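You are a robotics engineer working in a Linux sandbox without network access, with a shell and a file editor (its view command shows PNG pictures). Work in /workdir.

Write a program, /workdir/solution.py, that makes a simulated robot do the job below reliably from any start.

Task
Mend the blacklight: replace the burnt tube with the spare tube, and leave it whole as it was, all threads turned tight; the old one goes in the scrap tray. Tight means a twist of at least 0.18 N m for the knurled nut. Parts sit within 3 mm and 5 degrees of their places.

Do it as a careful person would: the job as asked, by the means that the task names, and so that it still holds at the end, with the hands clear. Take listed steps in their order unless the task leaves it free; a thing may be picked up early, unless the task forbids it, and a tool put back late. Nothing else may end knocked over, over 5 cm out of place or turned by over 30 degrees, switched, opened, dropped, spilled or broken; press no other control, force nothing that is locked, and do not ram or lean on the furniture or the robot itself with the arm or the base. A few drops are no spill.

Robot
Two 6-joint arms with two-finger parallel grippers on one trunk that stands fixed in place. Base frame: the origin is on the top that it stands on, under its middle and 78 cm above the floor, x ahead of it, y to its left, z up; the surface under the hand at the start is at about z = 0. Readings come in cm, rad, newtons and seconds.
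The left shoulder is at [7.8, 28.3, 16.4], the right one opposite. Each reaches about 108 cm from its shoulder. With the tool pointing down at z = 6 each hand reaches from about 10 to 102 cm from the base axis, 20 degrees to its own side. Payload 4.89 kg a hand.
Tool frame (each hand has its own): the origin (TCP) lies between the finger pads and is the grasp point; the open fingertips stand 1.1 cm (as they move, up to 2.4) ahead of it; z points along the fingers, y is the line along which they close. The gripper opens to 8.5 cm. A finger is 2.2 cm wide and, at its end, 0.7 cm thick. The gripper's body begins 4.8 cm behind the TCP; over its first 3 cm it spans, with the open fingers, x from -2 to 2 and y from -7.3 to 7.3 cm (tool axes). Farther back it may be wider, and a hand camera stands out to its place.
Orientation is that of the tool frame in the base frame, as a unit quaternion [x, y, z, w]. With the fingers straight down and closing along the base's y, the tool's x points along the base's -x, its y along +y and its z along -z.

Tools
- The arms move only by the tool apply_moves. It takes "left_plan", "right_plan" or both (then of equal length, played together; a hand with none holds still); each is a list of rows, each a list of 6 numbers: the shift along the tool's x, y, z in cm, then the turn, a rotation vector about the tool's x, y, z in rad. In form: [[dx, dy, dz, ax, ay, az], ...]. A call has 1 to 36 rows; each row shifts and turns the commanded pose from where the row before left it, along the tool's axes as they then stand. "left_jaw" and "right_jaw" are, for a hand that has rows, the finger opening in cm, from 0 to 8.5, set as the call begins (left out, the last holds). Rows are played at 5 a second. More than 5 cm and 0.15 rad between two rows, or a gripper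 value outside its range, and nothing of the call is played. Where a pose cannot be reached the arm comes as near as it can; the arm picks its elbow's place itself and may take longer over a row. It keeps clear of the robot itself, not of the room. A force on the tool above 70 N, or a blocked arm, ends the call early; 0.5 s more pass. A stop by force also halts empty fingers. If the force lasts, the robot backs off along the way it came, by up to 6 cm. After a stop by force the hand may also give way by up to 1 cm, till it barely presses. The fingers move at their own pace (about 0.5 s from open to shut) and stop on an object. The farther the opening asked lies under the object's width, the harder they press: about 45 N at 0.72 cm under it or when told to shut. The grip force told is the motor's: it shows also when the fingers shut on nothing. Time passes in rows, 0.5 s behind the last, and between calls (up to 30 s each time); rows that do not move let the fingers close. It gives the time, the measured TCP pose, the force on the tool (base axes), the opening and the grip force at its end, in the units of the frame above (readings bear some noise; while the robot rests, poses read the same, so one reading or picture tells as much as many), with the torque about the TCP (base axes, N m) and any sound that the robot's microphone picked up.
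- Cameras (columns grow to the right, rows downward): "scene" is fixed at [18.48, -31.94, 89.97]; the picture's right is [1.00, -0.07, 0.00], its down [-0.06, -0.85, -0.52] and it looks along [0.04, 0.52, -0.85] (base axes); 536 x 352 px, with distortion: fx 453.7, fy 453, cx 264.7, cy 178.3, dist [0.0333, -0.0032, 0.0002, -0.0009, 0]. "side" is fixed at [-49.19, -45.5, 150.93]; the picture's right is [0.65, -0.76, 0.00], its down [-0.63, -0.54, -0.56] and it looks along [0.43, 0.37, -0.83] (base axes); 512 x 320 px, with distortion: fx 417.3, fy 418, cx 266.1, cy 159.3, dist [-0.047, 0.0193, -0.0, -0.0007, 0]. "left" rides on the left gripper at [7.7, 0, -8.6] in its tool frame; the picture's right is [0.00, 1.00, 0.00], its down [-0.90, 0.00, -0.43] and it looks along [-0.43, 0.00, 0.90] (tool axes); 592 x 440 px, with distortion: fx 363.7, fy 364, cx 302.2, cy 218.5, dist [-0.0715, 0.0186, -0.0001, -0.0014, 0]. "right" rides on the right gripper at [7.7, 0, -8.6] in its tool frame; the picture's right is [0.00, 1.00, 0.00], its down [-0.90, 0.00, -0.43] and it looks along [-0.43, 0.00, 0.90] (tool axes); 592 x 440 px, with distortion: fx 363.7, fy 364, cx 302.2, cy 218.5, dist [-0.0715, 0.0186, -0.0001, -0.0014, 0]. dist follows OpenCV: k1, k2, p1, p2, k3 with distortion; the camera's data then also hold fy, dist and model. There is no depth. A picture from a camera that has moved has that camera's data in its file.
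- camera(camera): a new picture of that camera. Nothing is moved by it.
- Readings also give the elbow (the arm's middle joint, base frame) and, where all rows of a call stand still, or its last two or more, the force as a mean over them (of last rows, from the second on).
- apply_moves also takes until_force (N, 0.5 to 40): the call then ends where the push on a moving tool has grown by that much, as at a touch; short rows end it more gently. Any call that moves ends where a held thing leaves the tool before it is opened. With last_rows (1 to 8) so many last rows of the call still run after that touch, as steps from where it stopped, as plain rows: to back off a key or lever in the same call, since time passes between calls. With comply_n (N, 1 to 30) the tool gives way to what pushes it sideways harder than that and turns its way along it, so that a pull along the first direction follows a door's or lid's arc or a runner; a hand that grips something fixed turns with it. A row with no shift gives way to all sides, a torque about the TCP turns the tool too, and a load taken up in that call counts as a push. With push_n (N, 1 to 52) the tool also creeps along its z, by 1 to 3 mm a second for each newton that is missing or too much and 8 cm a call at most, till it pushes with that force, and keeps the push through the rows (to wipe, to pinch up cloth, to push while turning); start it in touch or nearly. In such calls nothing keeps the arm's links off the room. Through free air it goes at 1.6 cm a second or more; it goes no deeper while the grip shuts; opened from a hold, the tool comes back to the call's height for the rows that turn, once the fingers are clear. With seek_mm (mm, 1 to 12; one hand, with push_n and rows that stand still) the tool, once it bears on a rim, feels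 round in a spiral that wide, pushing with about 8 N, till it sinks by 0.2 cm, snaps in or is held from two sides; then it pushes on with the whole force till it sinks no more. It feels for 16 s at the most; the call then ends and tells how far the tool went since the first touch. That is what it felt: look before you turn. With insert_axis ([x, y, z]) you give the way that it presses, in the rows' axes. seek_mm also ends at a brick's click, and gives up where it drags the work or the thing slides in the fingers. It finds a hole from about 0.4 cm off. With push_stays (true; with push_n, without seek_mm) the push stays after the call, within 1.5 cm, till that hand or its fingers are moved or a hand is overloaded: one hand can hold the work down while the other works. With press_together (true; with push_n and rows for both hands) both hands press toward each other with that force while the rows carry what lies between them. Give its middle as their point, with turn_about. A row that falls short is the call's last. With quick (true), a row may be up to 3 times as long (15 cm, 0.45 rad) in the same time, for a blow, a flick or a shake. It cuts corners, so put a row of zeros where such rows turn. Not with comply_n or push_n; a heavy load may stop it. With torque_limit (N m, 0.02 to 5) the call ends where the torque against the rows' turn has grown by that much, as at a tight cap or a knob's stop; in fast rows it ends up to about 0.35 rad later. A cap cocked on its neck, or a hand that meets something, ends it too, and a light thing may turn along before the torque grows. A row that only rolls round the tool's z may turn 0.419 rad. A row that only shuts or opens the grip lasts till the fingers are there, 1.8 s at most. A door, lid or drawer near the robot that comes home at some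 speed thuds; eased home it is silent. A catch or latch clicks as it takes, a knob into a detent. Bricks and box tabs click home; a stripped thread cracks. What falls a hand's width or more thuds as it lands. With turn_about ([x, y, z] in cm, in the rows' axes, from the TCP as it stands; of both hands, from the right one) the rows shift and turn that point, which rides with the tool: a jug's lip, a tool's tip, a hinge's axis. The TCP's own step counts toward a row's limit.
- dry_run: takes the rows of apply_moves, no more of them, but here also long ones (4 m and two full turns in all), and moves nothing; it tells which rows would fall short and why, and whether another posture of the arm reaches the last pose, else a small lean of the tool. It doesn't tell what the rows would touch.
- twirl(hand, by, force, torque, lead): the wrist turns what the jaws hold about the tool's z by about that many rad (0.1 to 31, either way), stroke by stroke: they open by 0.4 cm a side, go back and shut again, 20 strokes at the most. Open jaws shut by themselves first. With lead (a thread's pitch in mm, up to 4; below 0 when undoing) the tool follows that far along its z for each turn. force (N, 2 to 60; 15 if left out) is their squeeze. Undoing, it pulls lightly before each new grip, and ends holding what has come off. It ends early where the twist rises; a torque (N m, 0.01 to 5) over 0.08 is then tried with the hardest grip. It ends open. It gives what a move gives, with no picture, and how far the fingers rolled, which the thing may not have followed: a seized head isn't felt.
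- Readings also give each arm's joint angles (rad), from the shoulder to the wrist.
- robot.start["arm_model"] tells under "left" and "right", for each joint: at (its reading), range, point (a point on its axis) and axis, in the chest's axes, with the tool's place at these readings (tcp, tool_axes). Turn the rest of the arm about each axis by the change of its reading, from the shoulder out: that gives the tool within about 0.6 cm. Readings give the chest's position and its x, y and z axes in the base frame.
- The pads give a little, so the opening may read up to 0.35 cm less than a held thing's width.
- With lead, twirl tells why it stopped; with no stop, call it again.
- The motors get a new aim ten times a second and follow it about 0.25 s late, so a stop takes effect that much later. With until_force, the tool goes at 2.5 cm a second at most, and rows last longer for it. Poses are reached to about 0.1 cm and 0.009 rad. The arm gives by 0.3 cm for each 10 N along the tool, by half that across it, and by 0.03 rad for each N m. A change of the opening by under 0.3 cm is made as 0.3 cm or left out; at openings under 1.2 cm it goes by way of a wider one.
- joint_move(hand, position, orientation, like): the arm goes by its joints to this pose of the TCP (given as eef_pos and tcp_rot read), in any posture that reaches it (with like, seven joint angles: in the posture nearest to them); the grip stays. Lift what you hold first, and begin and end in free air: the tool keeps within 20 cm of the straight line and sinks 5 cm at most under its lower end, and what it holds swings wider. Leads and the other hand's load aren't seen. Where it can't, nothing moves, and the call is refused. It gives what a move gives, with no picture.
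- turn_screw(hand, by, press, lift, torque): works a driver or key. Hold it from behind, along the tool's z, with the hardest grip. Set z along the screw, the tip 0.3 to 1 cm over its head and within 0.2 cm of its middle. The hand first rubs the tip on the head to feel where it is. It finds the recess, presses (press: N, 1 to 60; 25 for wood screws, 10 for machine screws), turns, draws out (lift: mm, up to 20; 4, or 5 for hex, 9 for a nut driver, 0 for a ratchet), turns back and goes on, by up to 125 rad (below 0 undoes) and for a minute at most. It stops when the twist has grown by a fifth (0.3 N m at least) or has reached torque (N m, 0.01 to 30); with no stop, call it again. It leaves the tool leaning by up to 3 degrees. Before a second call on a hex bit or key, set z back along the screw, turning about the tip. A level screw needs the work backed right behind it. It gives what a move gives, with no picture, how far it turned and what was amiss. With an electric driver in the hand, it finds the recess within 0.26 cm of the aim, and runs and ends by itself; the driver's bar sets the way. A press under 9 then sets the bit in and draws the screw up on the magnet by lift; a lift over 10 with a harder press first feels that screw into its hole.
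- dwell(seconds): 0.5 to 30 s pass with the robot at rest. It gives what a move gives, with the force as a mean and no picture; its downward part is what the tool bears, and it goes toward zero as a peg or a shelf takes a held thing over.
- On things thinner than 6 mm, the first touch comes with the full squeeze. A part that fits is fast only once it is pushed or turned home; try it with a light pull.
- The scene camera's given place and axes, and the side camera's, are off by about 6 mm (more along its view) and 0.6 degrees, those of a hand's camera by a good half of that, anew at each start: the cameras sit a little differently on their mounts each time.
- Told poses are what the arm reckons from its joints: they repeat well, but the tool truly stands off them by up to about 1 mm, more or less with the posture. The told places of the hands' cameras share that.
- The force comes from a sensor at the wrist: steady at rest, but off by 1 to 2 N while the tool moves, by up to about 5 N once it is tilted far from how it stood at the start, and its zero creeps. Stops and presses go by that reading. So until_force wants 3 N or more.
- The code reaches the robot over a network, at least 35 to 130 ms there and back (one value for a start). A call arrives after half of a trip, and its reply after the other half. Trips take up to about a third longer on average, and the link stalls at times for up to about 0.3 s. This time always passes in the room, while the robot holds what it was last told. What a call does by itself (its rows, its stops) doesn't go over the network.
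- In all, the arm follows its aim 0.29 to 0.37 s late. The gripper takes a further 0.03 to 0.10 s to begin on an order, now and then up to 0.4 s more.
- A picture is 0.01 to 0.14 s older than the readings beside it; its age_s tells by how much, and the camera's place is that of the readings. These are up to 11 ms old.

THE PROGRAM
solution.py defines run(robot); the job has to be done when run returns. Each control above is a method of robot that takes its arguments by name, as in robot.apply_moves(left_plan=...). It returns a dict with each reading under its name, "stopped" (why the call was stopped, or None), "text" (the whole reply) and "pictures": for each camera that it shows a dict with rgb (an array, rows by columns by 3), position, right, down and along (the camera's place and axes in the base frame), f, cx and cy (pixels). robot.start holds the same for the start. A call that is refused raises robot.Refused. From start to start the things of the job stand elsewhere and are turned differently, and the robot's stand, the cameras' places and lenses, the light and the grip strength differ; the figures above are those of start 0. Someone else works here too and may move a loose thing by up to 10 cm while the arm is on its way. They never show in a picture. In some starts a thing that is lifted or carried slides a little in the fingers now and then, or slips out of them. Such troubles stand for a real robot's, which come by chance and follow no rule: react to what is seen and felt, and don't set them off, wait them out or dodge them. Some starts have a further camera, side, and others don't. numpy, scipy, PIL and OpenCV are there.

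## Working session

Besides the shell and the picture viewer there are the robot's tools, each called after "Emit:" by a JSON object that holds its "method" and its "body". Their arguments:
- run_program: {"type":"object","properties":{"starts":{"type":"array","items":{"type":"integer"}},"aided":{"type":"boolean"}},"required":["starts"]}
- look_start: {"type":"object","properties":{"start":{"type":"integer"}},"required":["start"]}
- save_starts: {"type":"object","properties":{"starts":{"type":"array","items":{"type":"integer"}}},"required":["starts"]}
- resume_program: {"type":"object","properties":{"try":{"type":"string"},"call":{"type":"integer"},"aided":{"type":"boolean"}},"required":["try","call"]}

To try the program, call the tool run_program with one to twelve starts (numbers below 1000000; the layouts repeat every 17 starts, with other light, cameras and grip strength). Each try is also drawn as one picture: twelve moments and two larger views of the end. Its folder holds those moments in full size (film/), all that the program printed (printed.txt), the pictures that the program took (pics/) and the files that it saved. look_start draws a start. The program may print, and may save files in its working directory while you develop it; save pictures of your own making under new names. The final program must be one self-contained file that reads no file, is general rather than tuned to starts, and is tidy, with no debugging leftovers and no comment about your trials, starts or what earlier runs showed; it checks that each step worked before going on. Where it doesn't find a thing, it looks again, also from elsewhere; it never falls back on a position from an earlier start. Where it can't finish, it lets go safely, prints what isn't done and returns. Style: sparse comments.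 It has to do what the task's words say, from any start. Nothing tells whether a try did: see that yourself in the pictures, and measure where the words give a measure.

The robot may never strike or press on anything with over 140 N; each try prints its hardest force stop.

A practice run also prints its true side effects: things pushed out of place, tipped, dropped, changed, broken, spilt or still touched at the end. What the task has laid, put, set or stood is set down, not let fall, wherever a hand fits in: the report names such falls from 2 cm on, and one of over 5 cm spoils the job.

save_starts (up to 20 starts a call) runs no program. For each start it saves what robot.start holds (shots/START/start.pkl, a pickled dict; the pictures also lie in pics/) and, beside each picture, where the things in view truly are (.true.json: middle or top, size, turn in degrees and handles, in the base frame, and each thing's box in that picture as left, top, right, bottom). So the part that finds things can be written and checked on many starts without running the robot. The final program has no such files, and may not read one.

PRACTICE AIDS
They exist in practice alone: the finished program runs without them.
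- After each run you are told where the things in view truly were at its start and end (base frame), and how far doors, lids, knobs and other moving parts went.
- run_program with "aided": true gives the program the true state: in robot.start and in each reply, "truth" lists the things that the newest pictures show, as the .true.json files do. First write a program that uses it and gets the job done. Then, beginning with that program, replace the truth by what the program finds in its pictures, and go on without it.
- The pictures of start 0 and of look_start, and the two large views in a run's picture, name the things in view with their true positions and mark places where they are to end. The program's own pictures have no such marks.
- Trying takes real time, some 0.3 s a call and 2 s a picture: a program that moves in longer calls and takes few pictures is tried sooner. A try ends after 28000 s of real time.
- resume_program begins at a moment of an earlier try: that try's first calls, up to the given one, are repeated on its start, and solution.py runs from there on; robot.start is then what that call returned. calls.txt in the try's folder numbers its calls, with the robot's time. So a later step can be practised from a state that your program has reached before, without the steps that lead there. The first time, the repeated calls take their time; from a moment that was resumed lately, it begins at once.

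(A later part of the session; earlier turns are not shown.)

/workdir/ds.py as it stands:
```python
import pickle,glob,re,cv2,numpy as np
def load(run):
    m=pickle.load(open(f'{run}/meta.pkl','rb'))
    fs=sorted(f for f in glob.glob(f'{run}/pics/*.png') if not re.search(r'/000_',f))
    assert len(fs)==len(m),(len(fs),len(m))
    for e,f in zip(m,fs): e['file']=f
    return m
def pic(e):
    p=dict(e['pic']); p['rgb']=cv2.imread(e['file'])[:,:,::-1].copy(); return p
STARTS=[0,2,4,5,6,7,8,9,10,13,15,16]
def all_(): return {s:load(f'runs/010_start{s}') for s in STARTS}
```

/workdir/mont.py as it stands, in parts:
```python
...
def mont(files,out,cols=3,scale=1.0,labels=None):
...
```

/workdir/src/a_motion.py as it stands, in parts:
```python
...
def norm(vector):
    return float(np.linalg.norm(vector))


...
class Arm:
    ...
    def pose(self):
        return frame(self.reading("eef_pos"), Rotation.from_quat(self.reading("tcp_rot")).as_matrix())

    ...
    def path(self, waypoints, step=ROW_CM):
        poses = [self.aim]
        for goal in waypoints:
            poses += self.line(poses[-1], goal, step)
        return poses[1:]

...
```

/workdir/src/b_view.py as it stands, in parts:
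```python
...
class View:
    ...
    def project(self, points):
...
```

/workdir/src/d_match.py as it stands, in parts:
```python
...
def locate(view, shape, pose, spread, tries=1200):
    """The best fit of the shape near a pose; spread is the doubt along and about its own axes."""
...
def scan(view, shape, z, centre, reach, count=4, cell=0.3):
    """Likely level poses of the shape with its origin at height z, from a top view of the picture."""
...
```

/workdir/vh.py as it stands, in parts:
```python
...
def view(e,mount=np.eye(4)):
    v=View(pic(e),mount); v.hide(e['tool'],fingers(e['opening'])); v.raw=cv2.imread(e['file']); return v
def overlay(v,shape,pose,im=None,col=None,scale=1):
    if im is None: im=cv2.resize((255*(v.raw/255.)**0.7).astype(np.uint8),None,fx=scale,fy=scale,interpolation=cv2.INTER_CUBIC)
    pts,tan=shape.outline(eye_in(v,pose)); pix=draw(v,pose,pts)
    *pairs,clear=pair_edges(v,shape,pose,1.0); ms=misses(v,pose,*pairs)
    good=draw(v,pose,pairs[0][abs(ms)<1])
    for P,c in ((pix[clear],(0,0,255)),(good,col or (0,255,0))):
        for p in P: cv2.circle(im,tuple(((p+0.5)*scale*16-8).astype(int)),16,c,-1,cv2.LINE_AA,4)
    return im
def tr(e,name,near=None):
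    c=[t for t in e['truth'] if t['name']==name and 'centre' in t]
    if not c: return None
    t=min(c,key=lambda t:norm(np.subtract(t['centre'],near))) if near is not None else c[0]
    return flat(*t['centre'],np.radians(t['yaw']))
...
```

```bash
cd /workdir; cat src/aided.py
```

```text
import pickle
class Job:
    def __init__(s, robot):
        s.robot=robot; s.arm=Arm(robot,'right'); s.left=Arm(robot,'left'); s.meta=[]; s.known={}
        s.note(robot.start['truth'])
    def note(s,truth):
        for t in truth:
            if 'centre' in t and t['name']!='knurled nut': s.known[t['name']]=t
    def show(s,tag,a=None):
        a=a or s.arm; r=a.reply; p=a.pose
        extra=' | '.join(l for l in r['text'].split('\n') if not l.startswith(('left','right_','chest','head','t:','right joints')))
        print(f"{tag} t={r['t']} p={p[:3,3].round(2)} e={(p[:3,3]-a.aim[:3,3]).round(2)} F={a.force} Tz={a.reading('torque')[2]} o={a.opening} g={a.reading('finger_force')} {extra[:110]}")
    def look(s,tag,a=None):
        a=a or s.arm
        r=s.robot.camera(camera=a.name); pic=r['pictures'][a.name]
        s.truth=r['truth']; s.note(s.truth)
        s.meta.append(dict(tag=tag,hand=a.name,tool=a.pose,opening=a.opening,truth=r['truth'],pic={k:v for k,v in pic.items() if k!='rgb'},t=a.reply['t']))
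        pickle.dump(s.meta,open('meta.pkl','wb'))
    def find(s,name,near):
        c=[t for t in s.truth if t['name']==name] or ([s.known[name]] if name in s.known else [])
        if not c: raise Trouble('no '+name)
        t=min(c,key=lambda t:norm(np.subtract(t['centre'],near)))
        return np.array(t['centre']),np.radians(t['yaw']),t['tilt']
    def inhand(s,name,tag,a=None):
        a=a or s.arm
        s.look(tag+' held '+name,a); c,yaw,tilt=s.find(name,a.pose[:3,3])
        l=carry(inverse(a.pose),c)
        print(f"   HELD {name} {tag} local={l.round(2)} tilt={tilt} dyaw={np.degrees(wrap(2*(yaw-yaw_of(a.pose)))/2):.0f} o={a.opening} t={a.reply['t']}")
        return l
    def pick(s,name,guess,width,dz,off,yaws,openw,a=None):
        a=a or s.arm
        c=np.array(guess,float)
        for attempt in range(4):
            c0,yaw,tilt=s.find(name,c)
            if norm(c0-c)>0.8: print('   MOVED',name,c,c0,np.degrees(yaw),tilt)
            c=c0
            opts=[]
            for lean in (0,0.15,-0.15,0.3,-0.3):
              for y in yaws(yaw):
                g=down(*(c+off*ray(y)),y)@frame(axes=turn([lean,0,0]))@frame([0,0,-dz])
                opts.append(g)
            g=next((g for g in opts if a.can_go(at_height(a.aim,max(14,a.aim[2,3])),at_height(g,max(14,g[2,3]+7)),g)),None)
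            if g is None: raise Trouble('cannot reach '+name)
            a.go(at_height(a.aim,max(14,a.aim[2,3])),at_height(g,max(14,g[2,3]+7)),jaw=openw); s.look('hover '+name,a)
            if norm(s.find(name,c)[0]-c)>0.25: continue
            a.go(shifted(g,UP*2.2)); s.look('near '+name,a)
            if norm(s.find(name,c)[0]-c)>0.25: continue
            a.touch(g,5,0.5)
            if name=='burnt tube':
                pass
            a.grip(width-0.3); s.show('grip '+name,a)
            if abs(a.opening-width)<0.25 and a.reading('finger_force')>5: return g
            a.grip(openw); a.go(at_height(a.aim,14)); s.look('missed '+name,a)
        raise Trouble('pick '+name)
    def place(s,name,goal,yaw,high,gap,openw,a=None,force=4):
        a=a or s.arm
        a.go(at_height(a.aim,max(high,a.aim[2,3]))); l=s.inhand(name,'lifted',a)
        def tool(l,z): return down(goal[0],goal[1],z,yaw)@frame(-l)
        if a.reading('finger_force')<5: print('   LOST',name); return False
        a.go(at_height(tool(l,0),high)); l=s.inhand(name,'over',a)
        if a.reading('finger_force')<5: print('   LOST',name); return False
        a.go(at_height(tool(l,0),high),tool(l,goal[2]+gap)); l2=s.inhand(name,'low',a)
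        if a.reading('finger_force')<5: print('   LOST',name); return False
        if norm(l2-l)>0.2: a.go(tool(l2,goal[2]+gap))
        a.touch(tool(l2,goal[2]-0.4),force); s.show('down '+name,a)
        if openw: s.release(name,openw,a)
        return True
    def release(s,name,openw,a=None):
        a=a or s.arm
        a.grip(openw); a.go(at_height(a.aim,max(14,a.aim[2,3]+7))); s.look('left '+name,a)
        print('   PLACED',name,s.find(name,a.pose[:3,3]-UP*10))
    def search(s,name,near):
        a=s.arm
        for z in (26,40):
            a.go(at_height(a.aim,z),down(max(near[0],20)+5,max(near[1],-15),z,0)); s.look('search '+name)
            if any(t['name']==name for t in s.truth): print('   FOUND',name,[t for t in s.truth if t['name']==name]); return
    def move(s,name,guess,width,dz,off,yaws,openw,goal,yaw,high,gap,rel=True,force=4):
        for i in range(3):
            s.pick(name,guess,width,dz,off,yaws,openw)
            if s.place(name,goal,yaw,high,gap,openw if rel else None,force=force): return
            guess=s.arm.pose[:3,3]-UP*8; s.search(name,guess)
        raise Trouble('move '+name)
    def lamp(s):
        c,y,_=s.find('blacklight housing',[0,0,0]); return c,y
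    def run(s):
        a=s.arm; N='knurled nut'
        s.left.park()
        a.come_to(down(25,0,42,0)); s.look('survey')
        nuts=sorted([np.array(t['centre']) for t in s.robot.start['truth'] if t['name']==N],key=lambda c:c[1])
        L=np.mean(nuts,0)
        for p in (down(27,L[1]-17 if L[1]>-5 else -20,40,0.0 if L[1]>-5 else -0.4),down(25,L[1]+25,40,0)):
            if a.can_go(p): a.go(p); s.look('survey')
            else: print('no survey',p[:3,3])
        a.go(down(L[0]+11,L[1],26,0)); s.look('spot')
        for dx,dy,z,yaw in ((0,0,24,0),(0,0,14,0),(0,-4,22,-PI/2),(1,0,14,PI),(4,0,24,PI),(0,4,22,PI/2+0.1)):
            p=down(L[0]+dx,L[1]+dy,z,yaw)
            if a.can_go(p): a.go(p,jaw=8.5,settle=2); s.look('calib'); s.show('calib')
            else: print('no calib',dx,dy,z,yaw)
        spots=[np.array([L[0]+9,L[1]-15,0.8]),np.array([L[0]+4,L[1]-15,0.8])]
        if L[1]<-5: spots=[np.array([L[0]+11,L[1]-14.5,0.8]),np.array([L[0]+6.5,L[1]-14.5,0.8])]
        for k,c in enumerate(nuts):
            top=a.around_base(*a.polar(down(c[0],c[1],15,0))[:3],ROLL_MAX)
            a.go(at_height(a.aim,max(15,a.aim[2,3])),top,jaw=3.6); s.look('hover nut on lamp')
            a.go(at_height(top,9.75),step=2.5); s.look('near nut on lamp')
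            if k==0:
                a.grip(2.3); a.go(shifted(a.aim,UP*0.5),step=0.1,settle=3); s.show('weigh'); print(s.lamp()); a.go(shifted(a.aim,-UP*0.5))
            for i in range(10):
                ok=a.stroke(-5.8,-0.092,2.3)
                if i==0 or not ok: s.show('undo'); s.look('undoing')
                if i>=4:
                    p=a.aim
                    if not a.touch(shifted(p,UP*0.7),3,0.2): print('   off after',i+1); break
                    s.show('pull'); a.go(p,settle=0)
                a.stroke(5.8,0,3.4)
            s.show('off')
            if not s.place(N,spots[k],-PI/2,11.5,1.0,3.6):
                s.search(N,a.pose[:3,3]); s.move(N,a.pose[:3,3]*[1,1,0],2.6,1.95,0,lambda y:[-PI/2,PI,0],3.8,spots[k],-PI/2,11.5,1.0)
        plates=(('lamp bezel',4.4,6.3,0.8),('filter pane',5.0,5.4,0.9),('tube guard',5.6,4.6,0.8))
        both=lambda y:sorted([wrap(y),wrap(y+PI)],key=lambda v:abs(wrap(v+PI/2)))
        z0=0; pile={}
        for name,w,zb,th in plates:
            C,Y=s.lamp()
            a.go(at_height(a.aim,max(14,a.aim[2,3])),down(C[0],C[1],22,0),jaw=8.5); s.look('lamp '+name)
            pile[name]=np.array([L[0]+9.5,L[1],z0+th/2])
            s.move(name,[C[0],C[1],zb+th/2],w,fingertip(w)+0.25-th/2,2.5,both,w+1,pile[name],-PI/2,11.2,1.0)
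            z0+=th
        C,Y=s.lamp()
        a.go(down(C[0],C[1],20,0),jaw=8.5); s.look('lamp open')
        a.go(down(C[0],C[1],14,Y),jaw=2.4); s.look('hover burnt')
        a.go(down(C[0],C[1],6.4,Y)); s.look('near burnt'); a.grip(1.9)
        a.touch(down(C[0],C[1],5.1,Y),5); a.grip(1.3); s.show('grip burnt')
        for i in range(12):
            a.go(shifted(a.aim,UP*0.06),settle=2); s.show('pop')
            if a.heard('pop'): break
        print(s.lamp())
        T=s.known['scrap tray']['centre']
        a.go(at_height(a.aim,11.5)); l=s.inhand('burnt tube','lifted')
        for lean in (0,0.15,0.3):
            g=down(T[0]+1,T[1]+1,1.2,-PI/2)@frame(axes=turn([lean,0,0]))@frame(-l)
            if g[0,2]>0: g=down(T[0]+1,T[1]+1,1.2,-PI/2)@frame(axes=turn([-lean,0,0]))@frame(-l)
            if a.can_go(at_height(g,11.5),g): break
        print('tray lean',lean)
        a.go(at_height(g,11.5)); s.inhand('burnt tube','over')
        a.go(shifted(g,UP)); a.touch(shifted(g,-UP*0.4)); s.show('down burnt'); s.release('burnt tube',2.6)
        S='spare tube'
        c=np.array(s.known[S]['centre'])
        p=down(25,min(c[1],36),32,0)
        a.go(at_height(a.aim,20),p); s.look('search spare')
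        try:
            s.pick(S,c,1.6,1.9,0,both,4)
        except Trouble as e:
            print('right arm:',e)
            a.park(); b=s.left
            b.come_to(down(30,30,36,PI)); s.look('left survey',b)
            s.pick(S,c,1.6,1.9,0,both,4,b)
            g=b.aim; b.go(at_height(g,12)); s.inhand(S,'lifted',b)
            b.go(down(30,L[1]+3,12,PI/2) if 0 else down(L[0]+9,L[1]+2,12,PI/2)); s.inhand(S,'over',b)
            b.touch(at_height(b.aim,4.5)); s.release(S,4,b)
            b.park(); a.come_to(down(25,L[1],36,-PI/2)); s.look('search spare')
            s.pick(S,s.known[S]['centre'],1.6,1.9,0,both,4)
        for i in range(3):
            C,Y=s.lamp()
            if s.place(S,[C[0],C[1],3.2],Y,11.5,2.2,None): break
            s.search(S,a.pose[:3,3]); s.pick(S,s.known[S]['centre'],1.6,1.9,0,both,4)
        for i in range(14):
            if a.heard('snap') or a.force[2]>25: break
            a.go(shifted(a.aim,-UP*0.07),settle=2); s.show('push')
        s.release(S,1.9)
        a.go(down(C[0],C[1],20,0),jaw=8.5); s.look('lamp new')
        for name,w,zb,th in plates[::-1]:
            a.go(down(L[0]+11,L[1],24,0),jaw=8.5); s.look('pile '+name)
            C,Y=s.lamp()
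            s.move(name,pile[name],w,fingertip(w)+0.25-th/2,2.5,both,w+1,[C[0],C[1],zb+th/2],Y,11.2,8.6-zb-th/2)
        for k in (1,0):
            C,Y=s.lamp()
            a.go(down(C[0],C[1],20,0),jaw=8.5); s.look('lamp nuts')
            C,Y=s.lamp(); stud=C+ray(Y)*(9 if k==0 else -9)
            a.go(down(spots[k][0]+3,spots[k][1]+4,24,-0.3),jaw=8.5); s.look('search nut')
            top=a.around_base(*a.polar(down(stud[0],stud[1],15,0))[:3],-ROLL_MAX)
            s.move(N,spots[k],2.6,1.9,0,lambda y:[-PI/2,PI,0],3.8,[stud[0],stud[1],8.4],yaw_of(top),11.8,0.8,False,3)
            def tr(tag):
                s.note(a.reply['truth']); s.truth=a.reply['truth']; c,y,t=s.find(N,a.pose[:3,3]); C,Y=s.lamp()
                s.show(f'{tag} nut={c},{np.degrees(y):.0f},{t} lamp={C[:2]},{np.degrees(Y):.0f} q7={a.reading("joint angles")[6]}')
            a.go(shifted(a.aim,-UP*0.06),settle=2); tr('seated')
            for i in range(9):
                ok=a.stroke(ROLL_MAX-a.polar(a.aim)[3],0.092,2.3,torque_limit=0.1 if k else 0.2); tr('in')
                if not ok: break
                a.stroke(-5.8,0,3.4)
            if a.polar(a.aim)[3]>1.5: a.stroke(-2,0,3.4); a.grip(2.3)
            for i in range(9):
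                a.play([a.aim@frame(axes=turn(UP*0.05))]*3); tr('tight')
                if abs(a.reading('torque')[2])>0.42: break
            s.release(N,3.6)
        a.go(down(C[0],C[1],24,0),jaw=8.5); s.look('end')

def run(robot):
    try: Job(robot).run()
    except Trouble as e: print('TROUBLE',e)
```

View /workdir/start0/pics/000_scene.png

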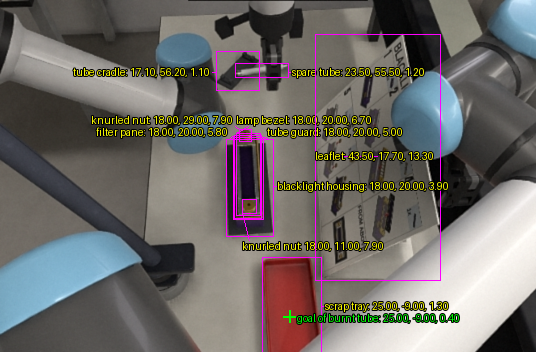

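```bash
cd /workdir; ls runs; ls runs/010_start2; cat runs/010_start2/printed.txt | cut -c1-200 | sed -n 1,140p
```

```text
002_start3
003_start3
004_start3
005_start1
005_start3
006_start1
007_start1
008_start1
009_start1
010_start0
010_start10
010_start13
010_start15
010_start16
010_start2
010_start4
010_start5
010_start6
010_start7
010_start8
010_start9
011_start2
011_start5
011_start8
011_start9
012_start2
012_start8
calls.txt
film
film.png
meta.pkl
pics
printed.txt
solution.py
no survey [25. 30. 40.]
calib t=19.1 p=[18.05  5.05 23.96] e=[ 0.04  0.04 -0.03] F=[ 0.05 -1.01 -0.11] Tz=-0.02 o=8.51 g=0.1 
calib t=21.0 p=[18.07  5.01 13.99] e=[ 0.06  0.01 -0.01] F=[ 0.32 -0.7  -0.09] Tz=0.0 o=8.51 g=0.1 
calib t=23.5 p=[17.98  1.03 21.91] e=[-0.02  0.02 -0.07] F=[ 0.43 -1.74  0.49] Tz=-0.01 o=8.51 g=0.1 
calib t=26.0 p=[19.02  5.03 14.01] e=[0.02 0.02 0.01] F=[ 1.    0.21 -0.18] Tz=0.0 o=8.51 g=0.1 
calib t=27.9 p=[21.96  4.99 23.95] e=[-0.03 -0.01 -0.04] F=[-0.06 -0.75  0.28] Tz=0.0 o=8.51 g=0.1 
calib t=30.1 p=[18.06  9.04 22.02] e=[0.05 0.03 0.02] F=[ 0.94 -0.75  0.06] Tz=0.0 o=8.51 g=0.1 
weigh t=38.0 p=[18.01 -3.97  9.9 ] e=[ 0.02  0.04 -0.34] F=[ 0.18 -0.72 -8.89] Tz=0.04 o=2.56 g=17.2 
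(array([18. ,  5. ,  3.9]), np.float64(-1.5707963267948966))
undo t=42.9 p=[18.06 -3.96  9.84] e=[0.07 0.05 0.01] F=[ 3.1 -2.5 -0.1] Tz=0.0 o=2.53 g=18.2 
pull t=76.4 p=[18.02 -3.98 10.37] e=[0.01 0.   0.  ] F=[-0.3 -1.5  0.3] Tz=0.02 o=2.53 g=17.5 stopped in row 3 (right hand): the force on the tool changed by as much as was asked; the commanded pose n
   off after 6
off t=87.0 p=[17.97 -3.97 11.18] e=[-0.03  0.01  0.07] F=[ 0.3 -1.  -1.1] Tz=0.01 o=2.53 g=17.2 
   HELD knurled nut lifted local=[-0.    0.02  1.99] tilt=0 dyaw=47 o=2.53 t=88.1
   HELD knurled nut over local=[ 0.02 -0.01  1.94] tilt=0 dyaw=47 o=2.53 t=90.7
   HELD knurled nut low local=[ 0.02 -0.    1.91] tilt=0 dyaw=47 o=2.53 t=92.4
down knurled nut t=94.0 p=[27.02 -9.93  2.73] e=[0.03 0.05 0.  ] F=[ 0.8 -1.   1.1] Tz=0.01 o=2.53 g=17.8 stopped in row 4 (right hand): the force on the tool changed by as much as was asked; the comm
   PLACED knurled nut (array([ 27. , -10. ,   0.8]), np.float64(-0.7504915783575618), 0)
undo t=107.2 p=[18.   13.99  9.89] e=[-0.01 -0.01  0.03] F=[ 0.4 -1.1 -1.1] Tz=0.02 o=2.53 g=17.1 
pull t=141.5 p=[18.01 14.03 10.44] e=[-0.01  0.   -0.  ] F=[-0.8 -1.6  0.1] Tz=0.01 o=2.53 g=17.4 stopped in row 3 (right hand): the force on the tool changed by as much as was asked; the commanded po
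   off after 6
off t=152.1 p=[18.01 13.99 11.2 ] e=[-0.01 -0.02  0.03] F=[ 0.2 -0.3 -1.1] Tz=-0.01 o=2.53 g=17.1 
   HELD knurled nut lifted local=[ 0.03 -0.02  1.98] tilt=0 dyaw=47 o=2.53 t=153.2
   HELD knurled nut over local=[0.03 0.07 1.99] tilt=0 dyaw=47 o=2.53 t=156.3
   HELD knurled nut low local=[0.05 0.04 2.01] tilt=0 dyaw=47 o=2.53 t=158.0
down knurled nut t=159.7 p=[22.16 -9.91  2.83] e=[ 0.11  0.05 -0.  ] F=[ 0.6 -0.8  1.2] Tz=0.0 o=2.53 g=17.6 stopped in row 4 (right hand): the force on the tool changed by as much as was asked; the c
   PLACED knurled nut (array([22.1, -9.9,  0.8]), np.float64(-0.7504915783575618), 0)
grip lamp bezel t=172.5 p=[18.03  2.5   8.78] e=[0.02 0.01 0.  ] F=[0.61 0.2  0.09] Tz=0.01 o=4.4 g=18.9 
   HELD lamp bezel lifted local=[-2.49  0.    2.1 ] tilt=0 dyaw=-0 o=4.4 t=173.6
   HELD lamp bezel over local=[-2.52  0.01  2.1 ] tilt=0 dyaw=-0 o=4.4 t=175.0
   HELD lamp bezel low local=[-2.45  0.03  2.08] tilt=0 dyaw=-0 o=4.4 t=176.7
down lamp bezel t=178.4 p=[27.52  2.55  2.5 ] e=[-0.01  0.03  0.  ] F=[ 1.  -0.6  0.6] Tz=0.01 o=4.4 g=18.3 stopped in row 4 (right hand): the force on the tool changed by as much as was asked; the co
   PLACED lamp bezel (array([27.5,  5.1,  0.4]), np.float64(-1.5707963267948966), 0)
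grip filter pane t=191.3 p=[18.03  2.5   7.86] e=[0.02 0.   0.03] F=[-0.01 -0.53  0.69] Tz=0.0 o=4.99 g=18.1 
   HELD filter pane lifted local=[-2.48  0.04  1.99] tilt=0 dyaw=0 o=4.99 t=192.4
   HELD filter pane over local=[-2.45  0.08  1.99] tilt=0 dyaw=0 o=4.99 t=193.8
   HELD filter pane low local=[-2.53 -0.    2.05] tilt=0 dyaw=0 o=4.99 t=195.4
down filter pane t=197.2 p=[27.49  2.47  3.27] e=[-0.03 -0.02  0.  ] F=[ 0.7 -0.9  1.7] Tz=0.07 o=4.99 g=17.7 stopped in row 4 (right hand): the force on the tool changed by as much as was asked; the 
   PLACED filter pane (array([27.5,  5. ,  1.3]), np.float64(-1.5707963267948966), 0)
grip tube guard t=209.8 p=[17.98  2.48  6.88] e=[-0.01 -0.01  0.02] F=[0.65 0.16 1.73] Tz=-0.02 o=5.6 g=17.8 
   HELD tube guard lifted local=[-2.51  0.    1.92] tilt=0 dyaw=-0 o=5.6 t=210.9
   HELD tube guard over local=[-2.53  0.01  1.87] tilt=0 dyaw=-0 o=5.6 t=212.4
   HELD tube guard low local=[-2.55  0.03  1.93] tilt=0 dyaw=-0 o=5.6 t=214.2
down tube guard t=215.9 p=[27.57  2.49  3.98] e=[ 0.05  0.04 -0.  ] F=[ 0.2 -0.3  4.2] Tz=-0.04 o=5.6 g=17.5 stopped in row 4 (right hand): the force on the tool changed by as much as was asked; the c
   PLACED tube guard (array([27.6,  5. ,  2.1]), np.float64(-1.5707963267948966), 0)
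grip burnt t=228.4 p=[17.98  5.05  5.15] e=[-0.02  0.03  0.03] F=[ 0.5  -0.37  0.64] Tz=0.02 o=1.57 g=16.6 
pop t=229.7 p=[17.98  5.05  5.15] e=[-0.02  0.03 -0.02] F=[ 1.08 -0.53  0.53] Tz=0.02 o=1.57 g=16.7 
pop t=231.0 p=[17.98  5.05  5.16] e=[-0.02  0.03 -0.07] F=[ 1.35 -0.04 -2.5 ] Tz=0.03 o=1.57 g=16.9 
pop t=232.4 p=[17.98  5.05  5.16] e=[-0.02  0.03 -0.13] F=[ 1.2  -0.44 -2.84] Tz=0.03 o=1.57 g=17.1 
pop t=233.7 p=[17.97  5.05  5.34] e=[-0.02  0.02 -0.01] F=[ 0.11 -0.69 -0.37] Tz=0.0 o=1.57 g=17.1 heard: pop
(array([18. ,  5. ,  3.9]), np.float64(-1.5707963267948966))
   HELD burnt tube lifted local=[0.02 0.07 1.93] tilt=0 dyaw=0 o=1.57 t=235.1
tray lean 0
   HELD burnt tube over local=[0.04 0.02 1.93] tilt=0 dyaw=0 o=1.57 t=237.7
down burnt t=240.8 p=[ 26.04 -22.99   3.1 ] e=[-0.03 -0.01 -0.  ] F=[-0.1 -1.   1.7] Tz=-0.02 o=1.57 g=17.4 stopped in row 4 (right hand): the force on the tool changed by as much as was asked; the co
   PLACED burnt tube (array([ 26. , -23. ,   1.2]), np.float64(-1.5707963267948966), 0)
grip spare tube t=254.3 p=[16.39 29.78  2.73] e=[-0.01 -0.01  0.02] F=[ 0.29 -0.48  0.41] Tz=0.0 o=1.57 g=17.8 
   HELD spare tube lifted local=[-0.21  0.01  1.33] tilt=39 dyaw=-0 o=1.57 t=255.7
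   HELD spare tube over local=[-0.22 -0.03  1.33] tilt=36 dyaw=0 o=1.57 t=258.1
   HELD spare tube low local=[-0.   -0.    1.35] tilt=26 dyaw=0 o=1.57 t=259.5
down spare tube t=262.3 p=[17.98  4.63  6.03] e=[0. 0. 0.] F=[ 1.4 -0.8 -0.2] Tz=0.02 o=1.57 g=17.0 stopped in row 5 (right hand): the force on the tool changed by as much as was asked; the commanded 
push t=263.6 p=[17.99  4.61  6.05] e=[ 0.01 -0.02  0.07] F=[ 1.39 -0.63 -0.34] Tz=0.02 o=1.57 g=17.0 
push t=264.9 p=[17.98  4.62  5.95] e=[-0.   -0.    0.03] F=[ 1.17 -1.04 -0.11] Tz=0.0 o=1.57 g=17.4 
push t=266.3 p=[17.97  4.6   5.84] e=[-0.01 -0.02 -0.01] F=[ 1.06 -0.75 -0.08] Tz=0.0 o=1.57 g=17.1 
push t=267.6 p=[17.97  4.6   5.85] e=[-0.01 -0.02  0.06] F=[ 1.05 -0.67 -0.08] Tz=0.0 o=1.57 g=17.6 
push t=268.9 p=[17.97  4.58  5.74] e=[-0.01 -0.03  0.02] F=[ 0.72 -0.66  0.45] Tz=0.01 o=1.57 g=16.8 
push t=270.3 p=[17.97  4.57  5.72] e=[-0.01 -0.04  0.07] F=[ 0.73 -1.82  2.54] Tz=0.01 o=1.57 g=16.8 
push t=271.6 p=[17.97  4.56  5.71] e=[-0.01 -0.05  0.13] F=[ 0.84 -1.69  3.1 ] Tz=0.02 o=1.57 g=17.1 
push t=272.9 p=[17.98  4.58  5.68] e=[ 0.   -0.03  0.17] F=[ 0.51 -3.27  5.06] Tz=0.02 o=1.57 g=17.5 
push t=274.3 p=[17.98  4.57  5.65] e=[ 0.   -0.04  0.21] F=[ 0.45 -3.29  5.14] Tz=0.02 o=1.57 g=16.9 
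push t=275.6 p=[18.    4.51  5.5 ] e=[ 0.02 -0.1   0.13] F=[ 0.46 -3.86  5.11] Tz=0.02 o=1.57 g=17.4 
push t=276.9 p=[18.    4.51  5.49] e=[ 0.02 -0.1   0.19] F=[ 0.45 -3.84  5.03] Tz=0.03 o=1.57 g=17.2 
push t=278.2 p=[18.01  4.52  5.41] e=[ 0.03 -0.09  0.18] F=[ 0.25 -6.41  5.99] Tz=0.03 o=1.57 g=17.0 
push t=279.6 p=[17.98  4.49  5.3 ] e=[ 0.   -0.12  0.14] F=[ 0.85 -6.51  5.67] Tz=-0.04 o=1.57 g=16.9 
push t=280.9 p=[18.    4.49  5.29] e=[ 0.02 -0.12  0.2 ] F=[-0.25 -5.72  6.9 ] Tz=0.01 o=1.57 g=17.7 
   PLACED spare tube (array([18. ,  4.1,  4.1]), np.float64(1.5707963267948966), 11)
grip tube guard t=295.3 p=[27.6   2.5   3.94] e=[-0.  0. -0.] F=[ 0.95 -0.52  2.61] Tz=-0.02 o=5.6 g=17.6 
   HELD tube guard lifted local=[-2.51 -0.01  1.86] tilt=0 dyaw=-0 o=5.6 t=296.7
   HELD tube guard over local=[-2.1  -4.99  8.89] tilt=47 dyaw=0 o=5.28 t=298.1
   LOST tube guard
   FOUND tube guard [{'name': 'tube guard', 'centre': [23.1, 4.9, 2.3], 'size': [20.4, 5.6, 0.8], 'yaw': -90.0, 'tilt': 47, 'foot_top_z': [0.0, 4.7]}]
   MOVED tube guard [18.07  2.81  3.17] [23.1  4.9  2.3] -90.0 47
grip tube guard t=308.1 p=[23.11  2.36  4.12] e=[ 0.01 -0.03 -0.02] F=[0.03 0.41 0.33] Tz=0.0 o=5.28 g=0.0 
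grip tube guard t=316.6 p=[23.07  2.38  4.16] e=[-0.02 -0.01  0.01] F=[ 0.94 -0.67  0.92] Tz=0.01 o=5.36 g=0.1 
grip tube guard t=325.1 p=[23.08  2.4   4.14] e=[-0.01 -0.   -0.01] F=[ 1.35 -0.63  0.1 ] Tz=-0.02 o=5.36 g=0.0 
grip tube guard t=333.7 p=[23.1   2.37  4.17] e=[ 0.   -0.02  0.02] F=[ 0.61 -0.5   0.8 ] Tz=0.01 o=5.36 g=0.1 
TROUBLE pick tube guard
```

```bash
cd /workdir; cat mont.py; cat t7.py; python3 -c "
from ds import *
m=load('runs/010_start4')
for i,e in enumerate(m): print(i,e['tag'],end=' | ')
"
```

```text
import sys,cv2,numpy as np
def mont(files,out,cols=3,scale=1.0,labels=None):
    ims=[cv2.imread(f) if isinstance(f,str) else f for f in files]
    h=max(i.shape[0] for i in ims);w=max(i.shape[1] for i in ims)
    rows=(len(ims)+cols-1)//cols
    M=np.zeros((rows*h,cols*w,3),np.uint8)
    for k,i in enumerate(ims):
        i=i.copy()
        lab=labels[k] if labels else (files[k] if isinstance(files[k],str) else str(k))
        cv2.putText(i,lab[-40:],(4,14),0,0.45,(0,255,255),1)
        M[k//cols*h:k//cols*h+i.shape[0],k%cols*w:k%cols*w+i.shape[1]]=i
    if scale!=1: M=cv2.resize(M,None,fx=scale,fy=scale,interpolation=cv2.INTER_AREA if scale<1 else cv2.INTER_CUBIC)
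    cv2.imwrite(out,M)
if __name__=='__main__':
    mont(sys.argv[4:],sys.argv[1],int(sys.argv[2]),float(sys.argv[3]))
from vh import *
import sys
A=all_(); M=pickle.load(open('mounts.pkl','rb'))
def tray_truth(e):
    for t in e['truth']:
        if t['name']=='scrap': return flat(t['top'][0],t['top'][1],1.3,np.radians(t['yaw']))
for sh,tags,z,sp in ((SPARE,('survey','search spare'),0.9,[.5,.5,.3,0,.04,.05]),(TRAY,('survey',),1.3,[.5,.5,.1,0,0,.04]),(NUT,('search nut',),0.8,[.4,.4,.2,0,0,0]),(BEZEL,('pile lamp bezel',),0.4,[.5,.5,.3,0,0,.04])):
    good=[];bad=[];missed=[]
    for s in STARTS:
        for i,e in enumerate(A[s]):
            if e['tag'] not in tags or e['hand']!='right': continue
            v=view(e,M[s]); c=e['tool'][:3,3]*[1,1,0]-[8,0,0]
            fits=[locate(v,sh,p,sp,600) for p in scan(v,sh,z,c,32 if e['tool'][2,3]>30 else 20)]
            Ts=[tray_truth(e)] if sh is TRAY else [flat(*t['centre'],0) for t in e['truth'] if t['name']==sh.name]
            Ts=[T for T in Ts if T is not None and T[2,3]<3]
            hit=False
            for k,f in enumerate(fits):
                if any(norm(f.pose[:2,3]-T[:2,3])<0.7 for T in Ts): good.append([*f[1:],k]); hit=True
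                else: bad.append([*f[1:],s,i,*f.pose[:2,3]])
            if Ts and not hit:
                px=v.project(Ts[0][:3,3]); missed.append((s,i,px.round().tolist()))
    good=np.array(good); bad=np.array(bad)
    print(sh.name,len(good),'med',np.median(good,0),'\n worst good\n',good[np.argsort(good[:,3])[:4]],'\n best bad\n',bad[np.argsort(-bad[:,3])[:4]] if len(bad) else '', '\n missed',missed)
0 survey | 1 survey | 2 survey | 3 spot | 4 calib | 5 calib | 6 calib | 7 calib | 8 calib | 9 calib | 10 hover nut on lamp | 11 near nut on lamp | 12 undoing | 13 lifted held knurled nut | 14 over held knurled nut | 15 low held knurled nut | 16 left knurled nut | 17 hover nut on lamp | 18 near nut on lamp | 19 undoing | 20 lifted held knurled nut | 21 over held knurled nut | 22 low held knurled nut | 23 left knurled nut | 24 lamp lamp bezel | 25 hover lamp bezel | 26 near lamp bezel | 27 lifted held lamp bezel | 28 over held lamp bezel | 29 low held lamp bezel | 30 left lamp bezel | 31 lamp filter pane | 32 hover filter pane | 33 near filter pane | 34 lifted held filter pane | 35 over held filter pane | 36 low held filter pane | 37 left filter pane | 38 lamp tube guard | 39 hover tube guard | 40 near tube guard | 41 lifted held tube guard | 42 over held tube guard | 43 low held tube guard | 44 left tube guard | 45 lamp open | 46 hover burnt | 47 near burnt | 48 lifted held burnt tube | 49 over held burnt tube | 50 left burnt tube | 51 search spare | 52 hover spare tube | 53 near spare tube | 54 lifted held spare tube | 55 over held spare tube | 56 low held spare tube | 57 left spare tube | 58 lamp new | 59 pile tube guard | 60 hover tube guard | 61 near tube guard | 62 lifted held tube guard | 63 over held tube guard | 64 low held tube guard | 65 left tube guard | 66 pile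 filter pane | 67 hover filter pane | 68 near filter pane | 69 lifted held filter pane | 70 over held filter pane | 71 low held filter pane | 72 left filter pane | 73 pile lamp bezel | 74 hover lamp bezel | 75 near lamp bezel | 76 lifted held lamp bezel | 77 over held lamp bezel | 78 low held lamp bezel | 79 left lamp bezel | 80 lamp nuts | 81 search nut | 82 hover knurled nut | 83 near knurled nut | 84 lifted held knurled nut | 85 over held knurled nut | 86 low held knurled nut | 87 left knurled nut | 88 lamp nuts | 89 search nut | 90 hover knurled nut | 91 near knurled nut | 92 lifted held knurled nut | 93 over held knurled nut | 94 low held knurled nut | 95 left knurled nut | 96 end | 
```

```bash
cd /workdir; cat showtruth.py; ls shots; python3 - <<'E'
import json,glob
for s in range(17):
    T={}
    for f in glob.glob(f'shots/{s}/**/*.true.json',recursive=True):
        d=json.load(open(f))
        for t in (d if isinstance(d,list) else d.get('things',d)):
            T.setdefault(t['name'],t)
    def g(n):
        t=T.get(n)
        if not t: return None
        c=t.get('centre') or t.get('top') or t.get('middle')
        return [round(v,1) for v in c]+[t.get('yaw'),t.get('tilt')]
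    print(s,g('blacklight housing')[:2],'spare',g('spare tube'),'cradle',g('tube cradle'),'leaf',(g('leaflet') or [0,0])[:2], [n for n in T if n not in ('blacklight housing','spare tube','tube cradle','leaflet','scrap tray','knurled nut','lamp bezel','filter pane','tube guard','burnt tube')])
E
```

```text
import json,glob,pickle,sys
for s in map(int,sys.argv[1:]):
    d=pickle.load(open(f'shots/{s}/start.pkl','rb'))
    print('== start',s,'L',d['left_eef_pos'],d['left_tcp_rot'],'R',d['right_eef_pos'],d['right_tcp_rot'],'chest',d['chest position'],list(d['pictures']), 'scene',d['pictures']['scene']['position'])
    seen={}
    for f in glob.glob(f'shots/{s}/pics/*.true.json'):
        for t in json.load(open(f))['things']:
            k=(t['name'],tuple(t.get('centre',t.get('top'))))
            seen[k]=t
    for k in sorted(seen):
        t=seen[k]
        print('   ',t['name'],k[1],t['size'],t['yaw'],t.get('tilt'),t.get('foot_top_z'),{a:b for a,b in t.items() if a not in('name','centre','top','size','yaw','tilt','foot_top_z','box')})
0
1
10
11
12
13
14
15
16
2
3
4
5
6
7
8
9
0 [18.0, 20.0] spare [23.5, 55.5, 1.2, -169.0, 5] cradle [17.1, 56.2, 1.1, -128.0, 0] leaf [43.5, 17.7] ['scrap']Traceback (most recent call last):
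  File "<stdin>", line 13, in <module>
TypeError: 'NoneType' object is not subscriptable
```

```bash
cd /workdir; python3 - <<'E'
import json,glob,pickle
for s in range(17):
    T={}
    for f in glob.glob(f'shots/{s}/pics/*.true.json'):
        for t in json.load(open(f))['things']:
            T.setdefault(t['name'],t)
    def g(n):
        t=T.get(n)
        if not t: return None
        c=t.get('centre') or t.get('top')
        return [round(v,1) for v in c]+[t.get('yaw'),t.get('tilt')]
    d=pickle.load(open(f'shots/{s}/start.pkl','rb'))
    print(s,(g('blacklight housing') or g('lamp bezel') or [0,0])[:2],'spare',g('spare tube'),'cradle',(g('tube cradle') or [0]*4)[:4],'leaf',(g('leaflet') or [0,0])[:2],'L',d['left_eef_pos'],'R',d['right_eef_pos'])
E
python3 - <<'E'
import sys; sys.path.insert(0,'/workdir')
import os; os.chdir('/workdir')
from ds import *; from mont import mont
A=all_()
fs=[A[s][i]['file'] for s,i in ((4,0),(4,2),(7,0),(13,0),(9,0),(8,0))]
mont(fs,'v/a.png',3,1.0,[f[-30:] for f in fs])
E
```

```text
0 [18.0, 20.0] spare [23.5, 55.5, 1.2, -169.0, 5] cradle [17.1, 56.2, 1.1, -128.0] leaf [43.5, 17.7] L [23.68, 30.82, 26.73] R [47.38, 2.73, 30.61]
1 [13.0, 5.0] spare [24.8, 26.2, 1.2, -41.0, 3] cradle [0, 0, 0, 0] leaf [39.1, -4.9] L [57.35, 32.6, 30.07] R [62.61, -23.2, 29.44]
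2 [18.0, 5.0] spare [16.4, 29.8, 0.8, 141.0, 0] cradle [0, 0, 0, 0] leaf [44.1, 11.7] L [60.3, 25.45, 25.74] R [64.2, -25.32, 25.34]
3 [18.0, 0.0] spare [23.6, 30.1, 1.1, -176.0, 3] cradle [16.3, 30.0, 1.1, -115.0] leaf [44.3, 1.6] L [45.34, 14.01, 28.31] R [60.35, -41.36, 29.54]
4 [18.0, 0.0] spare [13.2, 21.4, 0.8, -125.0, 0] cradle [26.0, 28.0, 1.1, -90.0] leaf [42.1, 9.7] L [46.6, 8.97, 28.59] R [62.75, -36.72, 29.69]
5 [13.0, 5.0] spare [8.1, 26.4, 0.8, 12.0, 0] cradle [0, 0, 0, 0] leaf [36.8, 10.3] L [55.6, 32.95, 34.6] R [53.63, -16.44, 34.62]
6 [13.0, 15.0] spare [25.7, 51.0, 0.8, -88.0, 0] cradle [0, 0, 0, 0] leaf [0, 0] L [30.7, 77.96, 29.55] R [65.34, -28.18, 27.16]
7 [13.0, 0.0] spare [17.6, 16.7, 0.8, -170.0, 0] cradle [0, 0, 0, 0] leaf [38.6, -1.2] L [54.5, 13.32, 33.66] R [59.28, -51.92, 27.41]
8 [18.0, 15.0] spare [18.5, 43.0, 0.8, 81.0, 0] cradle [26.0, 43.0, 1.1, -90.0] leaf [43.6, 15.2] L [46.71, 60.36, 32.29] R [47.37, 2.64, 29.58]
9 [13.0, 5.0] spare [9.3, 29.6, 0.8, -13.0, 0] cradle [21.0, 33.0, 1.1, -90.0] leaf [37.4, 7.4] L [54.6, 34.81, 27.0] R [66.75, -26.38, 27.5]
10 [13.0, 15.0] spare [3.2, 21.4, 0.8, 90.0, 0] cradle [21.0, 43.0, 1.1, -90.0] leaf [36.6, 21.8] L [42.77, 57.45, 31.07] R [65.35, -28.19, 27.18]
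11 [18.0, 0.0] spare [15.8, 22.5, 0.8, -46.0, 0] cradle [0, 0, 0, 0] leaf [43.4, -10.4] L [60.03, 13.9, 31.19] R [60.87, -31.95, 30.34]
12 [18.0, 0.0] spare [17.1, 25.2, 0.8, -42.0, 0] cradle [0, 0, 0, 0] leaf [45.3, -0.3] L [55.54, 7.91, 30.08] R [45.57, -32.74, 29.0]
13 [18.0, -10.0] spare [22.5, 19.1, 1.1, 7.0, 3] cradle [0, 0, 0, 0] leaf [42.6, -13.2] L [46.8, -8.01, 35.99] R [42.99, -61.97, 33.9]
14 [18.0, 10.0] spare [25.8, 34.9, 1.3, -8.0, 4] cradle [0, 0, 0, 0] leaf [44.5, 10.2] L [51.53, 55.71, 28.07] R [56.09, -1.75, 30.8]
15 [18.0, -10.0] spare [10.7, 8.5, 0.8, 120.0, 47] cradle [0, 0, 0, 0] leaf [42.2, -13.7] L [47.25, -4.54, 29.28] R [42.59, -63.06, 34.76]
16 [13.0, 0.0] spare [5.6, 19.5, 0.8, -3.0, 0] cradle [0, 0, 0, 0] leaf [39.1, -3.8] L [55.55, 8.03, 34.28] R [58.69, -49.22, 29.35]
```

View /workdir/v/a.png

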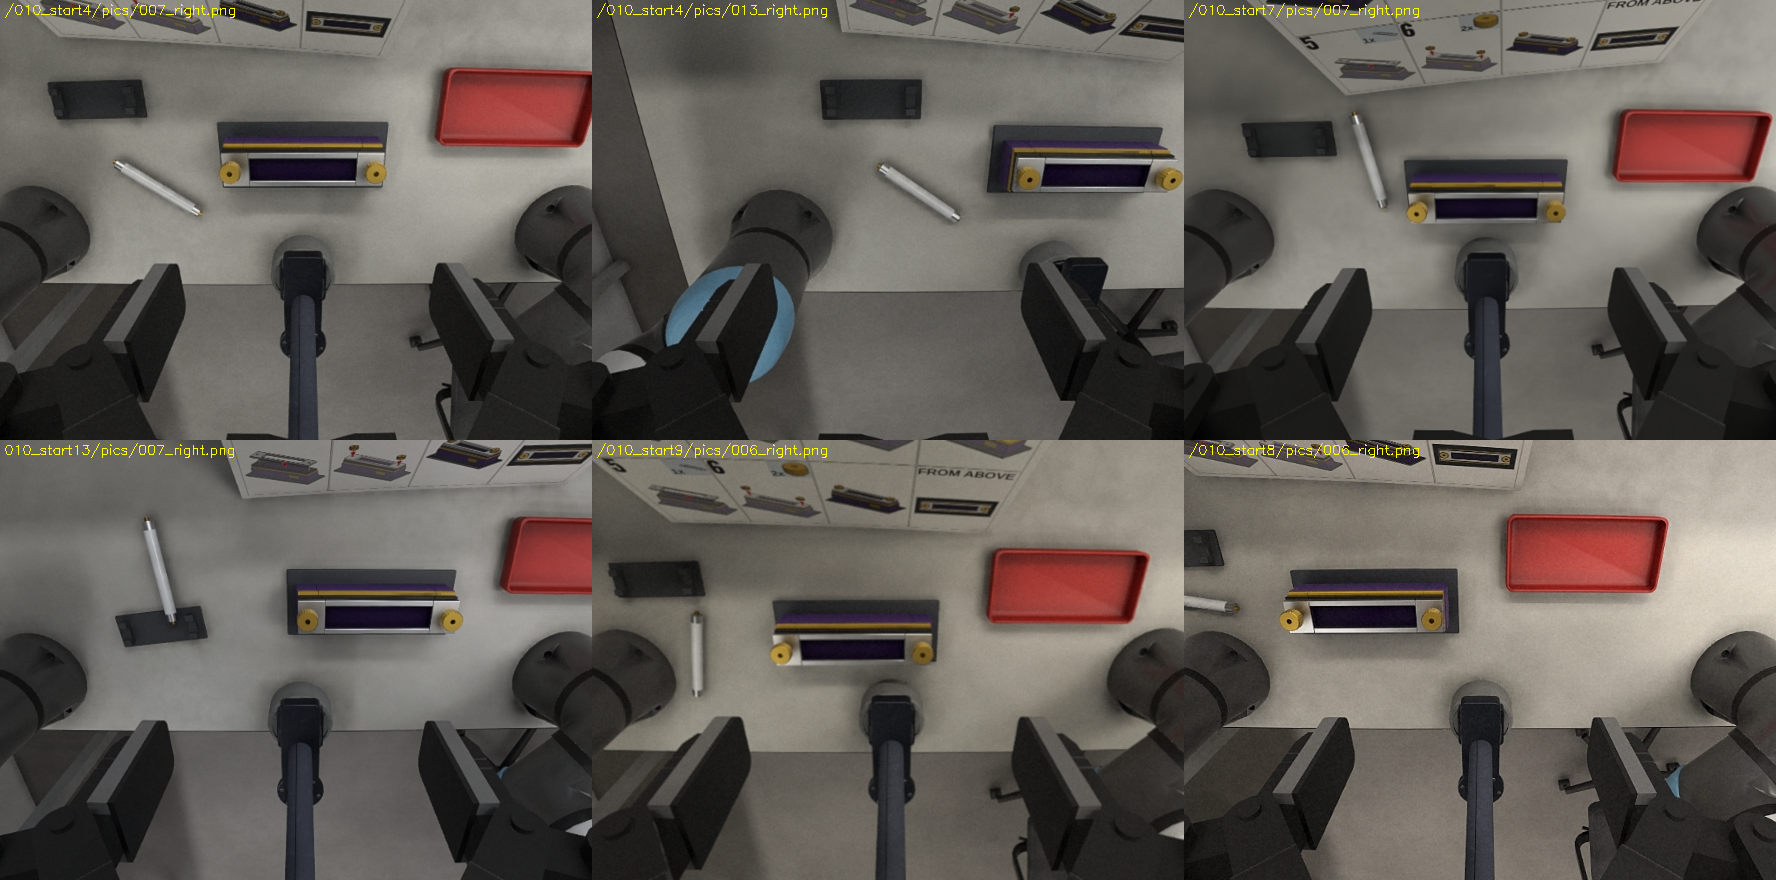

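```bash
cd /workdir; cat > t8.py <<'E'
from vh import *
A=all_(); M=pickle.load(open('mounts.pkl','rb'))
ims=[];labs=[]
for s,i in ((4,0),(4,2),(7,0),(13,0),(9,0),(2,0),(10,0),(16,0),(15,0)):
    e=A[s][i]; v=view(e,M[s]); T=tr(e,'spare tube')
    if T is None: continue
    f=locate(v,SPARE,T,[.2,.2,.2,0,.04,.03],600)
    c=e['tool'][:3,3]*[1,1,0]-[8,0,0]
    cs=scan(v,SPARE,0.9,c,32,count=30)
    rank=[k for k,p in enumerate(cs) if norm(p[:2,3]-T[:2,3])<1]
    print(s,i,np.round(f[1:],2),f.pose[:3,3]-T[:3,3],rank,len(cs))
    im=overlay(v,SPARE,f.pose,scale=4); px=(v.project(T[:3,3])*4).astype(int)
    for p in v.edges: cv2.circle(im,tuple(((p+0.5)*4).astype(int)),1,(255,0,0),-1)
    im=cv2.copyMakeBorder(im,260,260,260,260,0)
    ims.append(im[px[1]:px[1]+520,px[0]:px[0]+520]); labs.append(f'{s} {i}')
mont(ims[:6],'v/a.png',3,1.0,labs)
E
python3 t8.py
```

```text
4 0 [0.51 0.51 1.   0.26] [-0.091 -0.11  -0.02 ] [] 30
4 2 [0.57 0.64 1.   0.39] [ 0.005 -0.047 -0.022] [1] 30
7 0 [0.55 0.58 1.   0.34] [0.08  0.095 0.006] [4] 30
13 0 [0.48 0.6  1.   0.28] [-0.1    0.194  0.08 ] [5] 30
9 0 [0.62 0.64 1.   0.44] [ 0.175  0.021 -0.071] [0] 30
2 0 [0.7  0.57 1.   0.49] [ 0.     0.003 -0.004] [0] 30
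10 0 [0.51 0.51 1.   0.26] [0.023 0.068 0.014] [0] 30
16 0 [0.47 0.6  0.85 0.23] [ 0.073  0.02  -0.047] [0] 30
15 0 [0.63 0.55 1.   0.41] [-0.035  0.006  0.012] [1] 30
```

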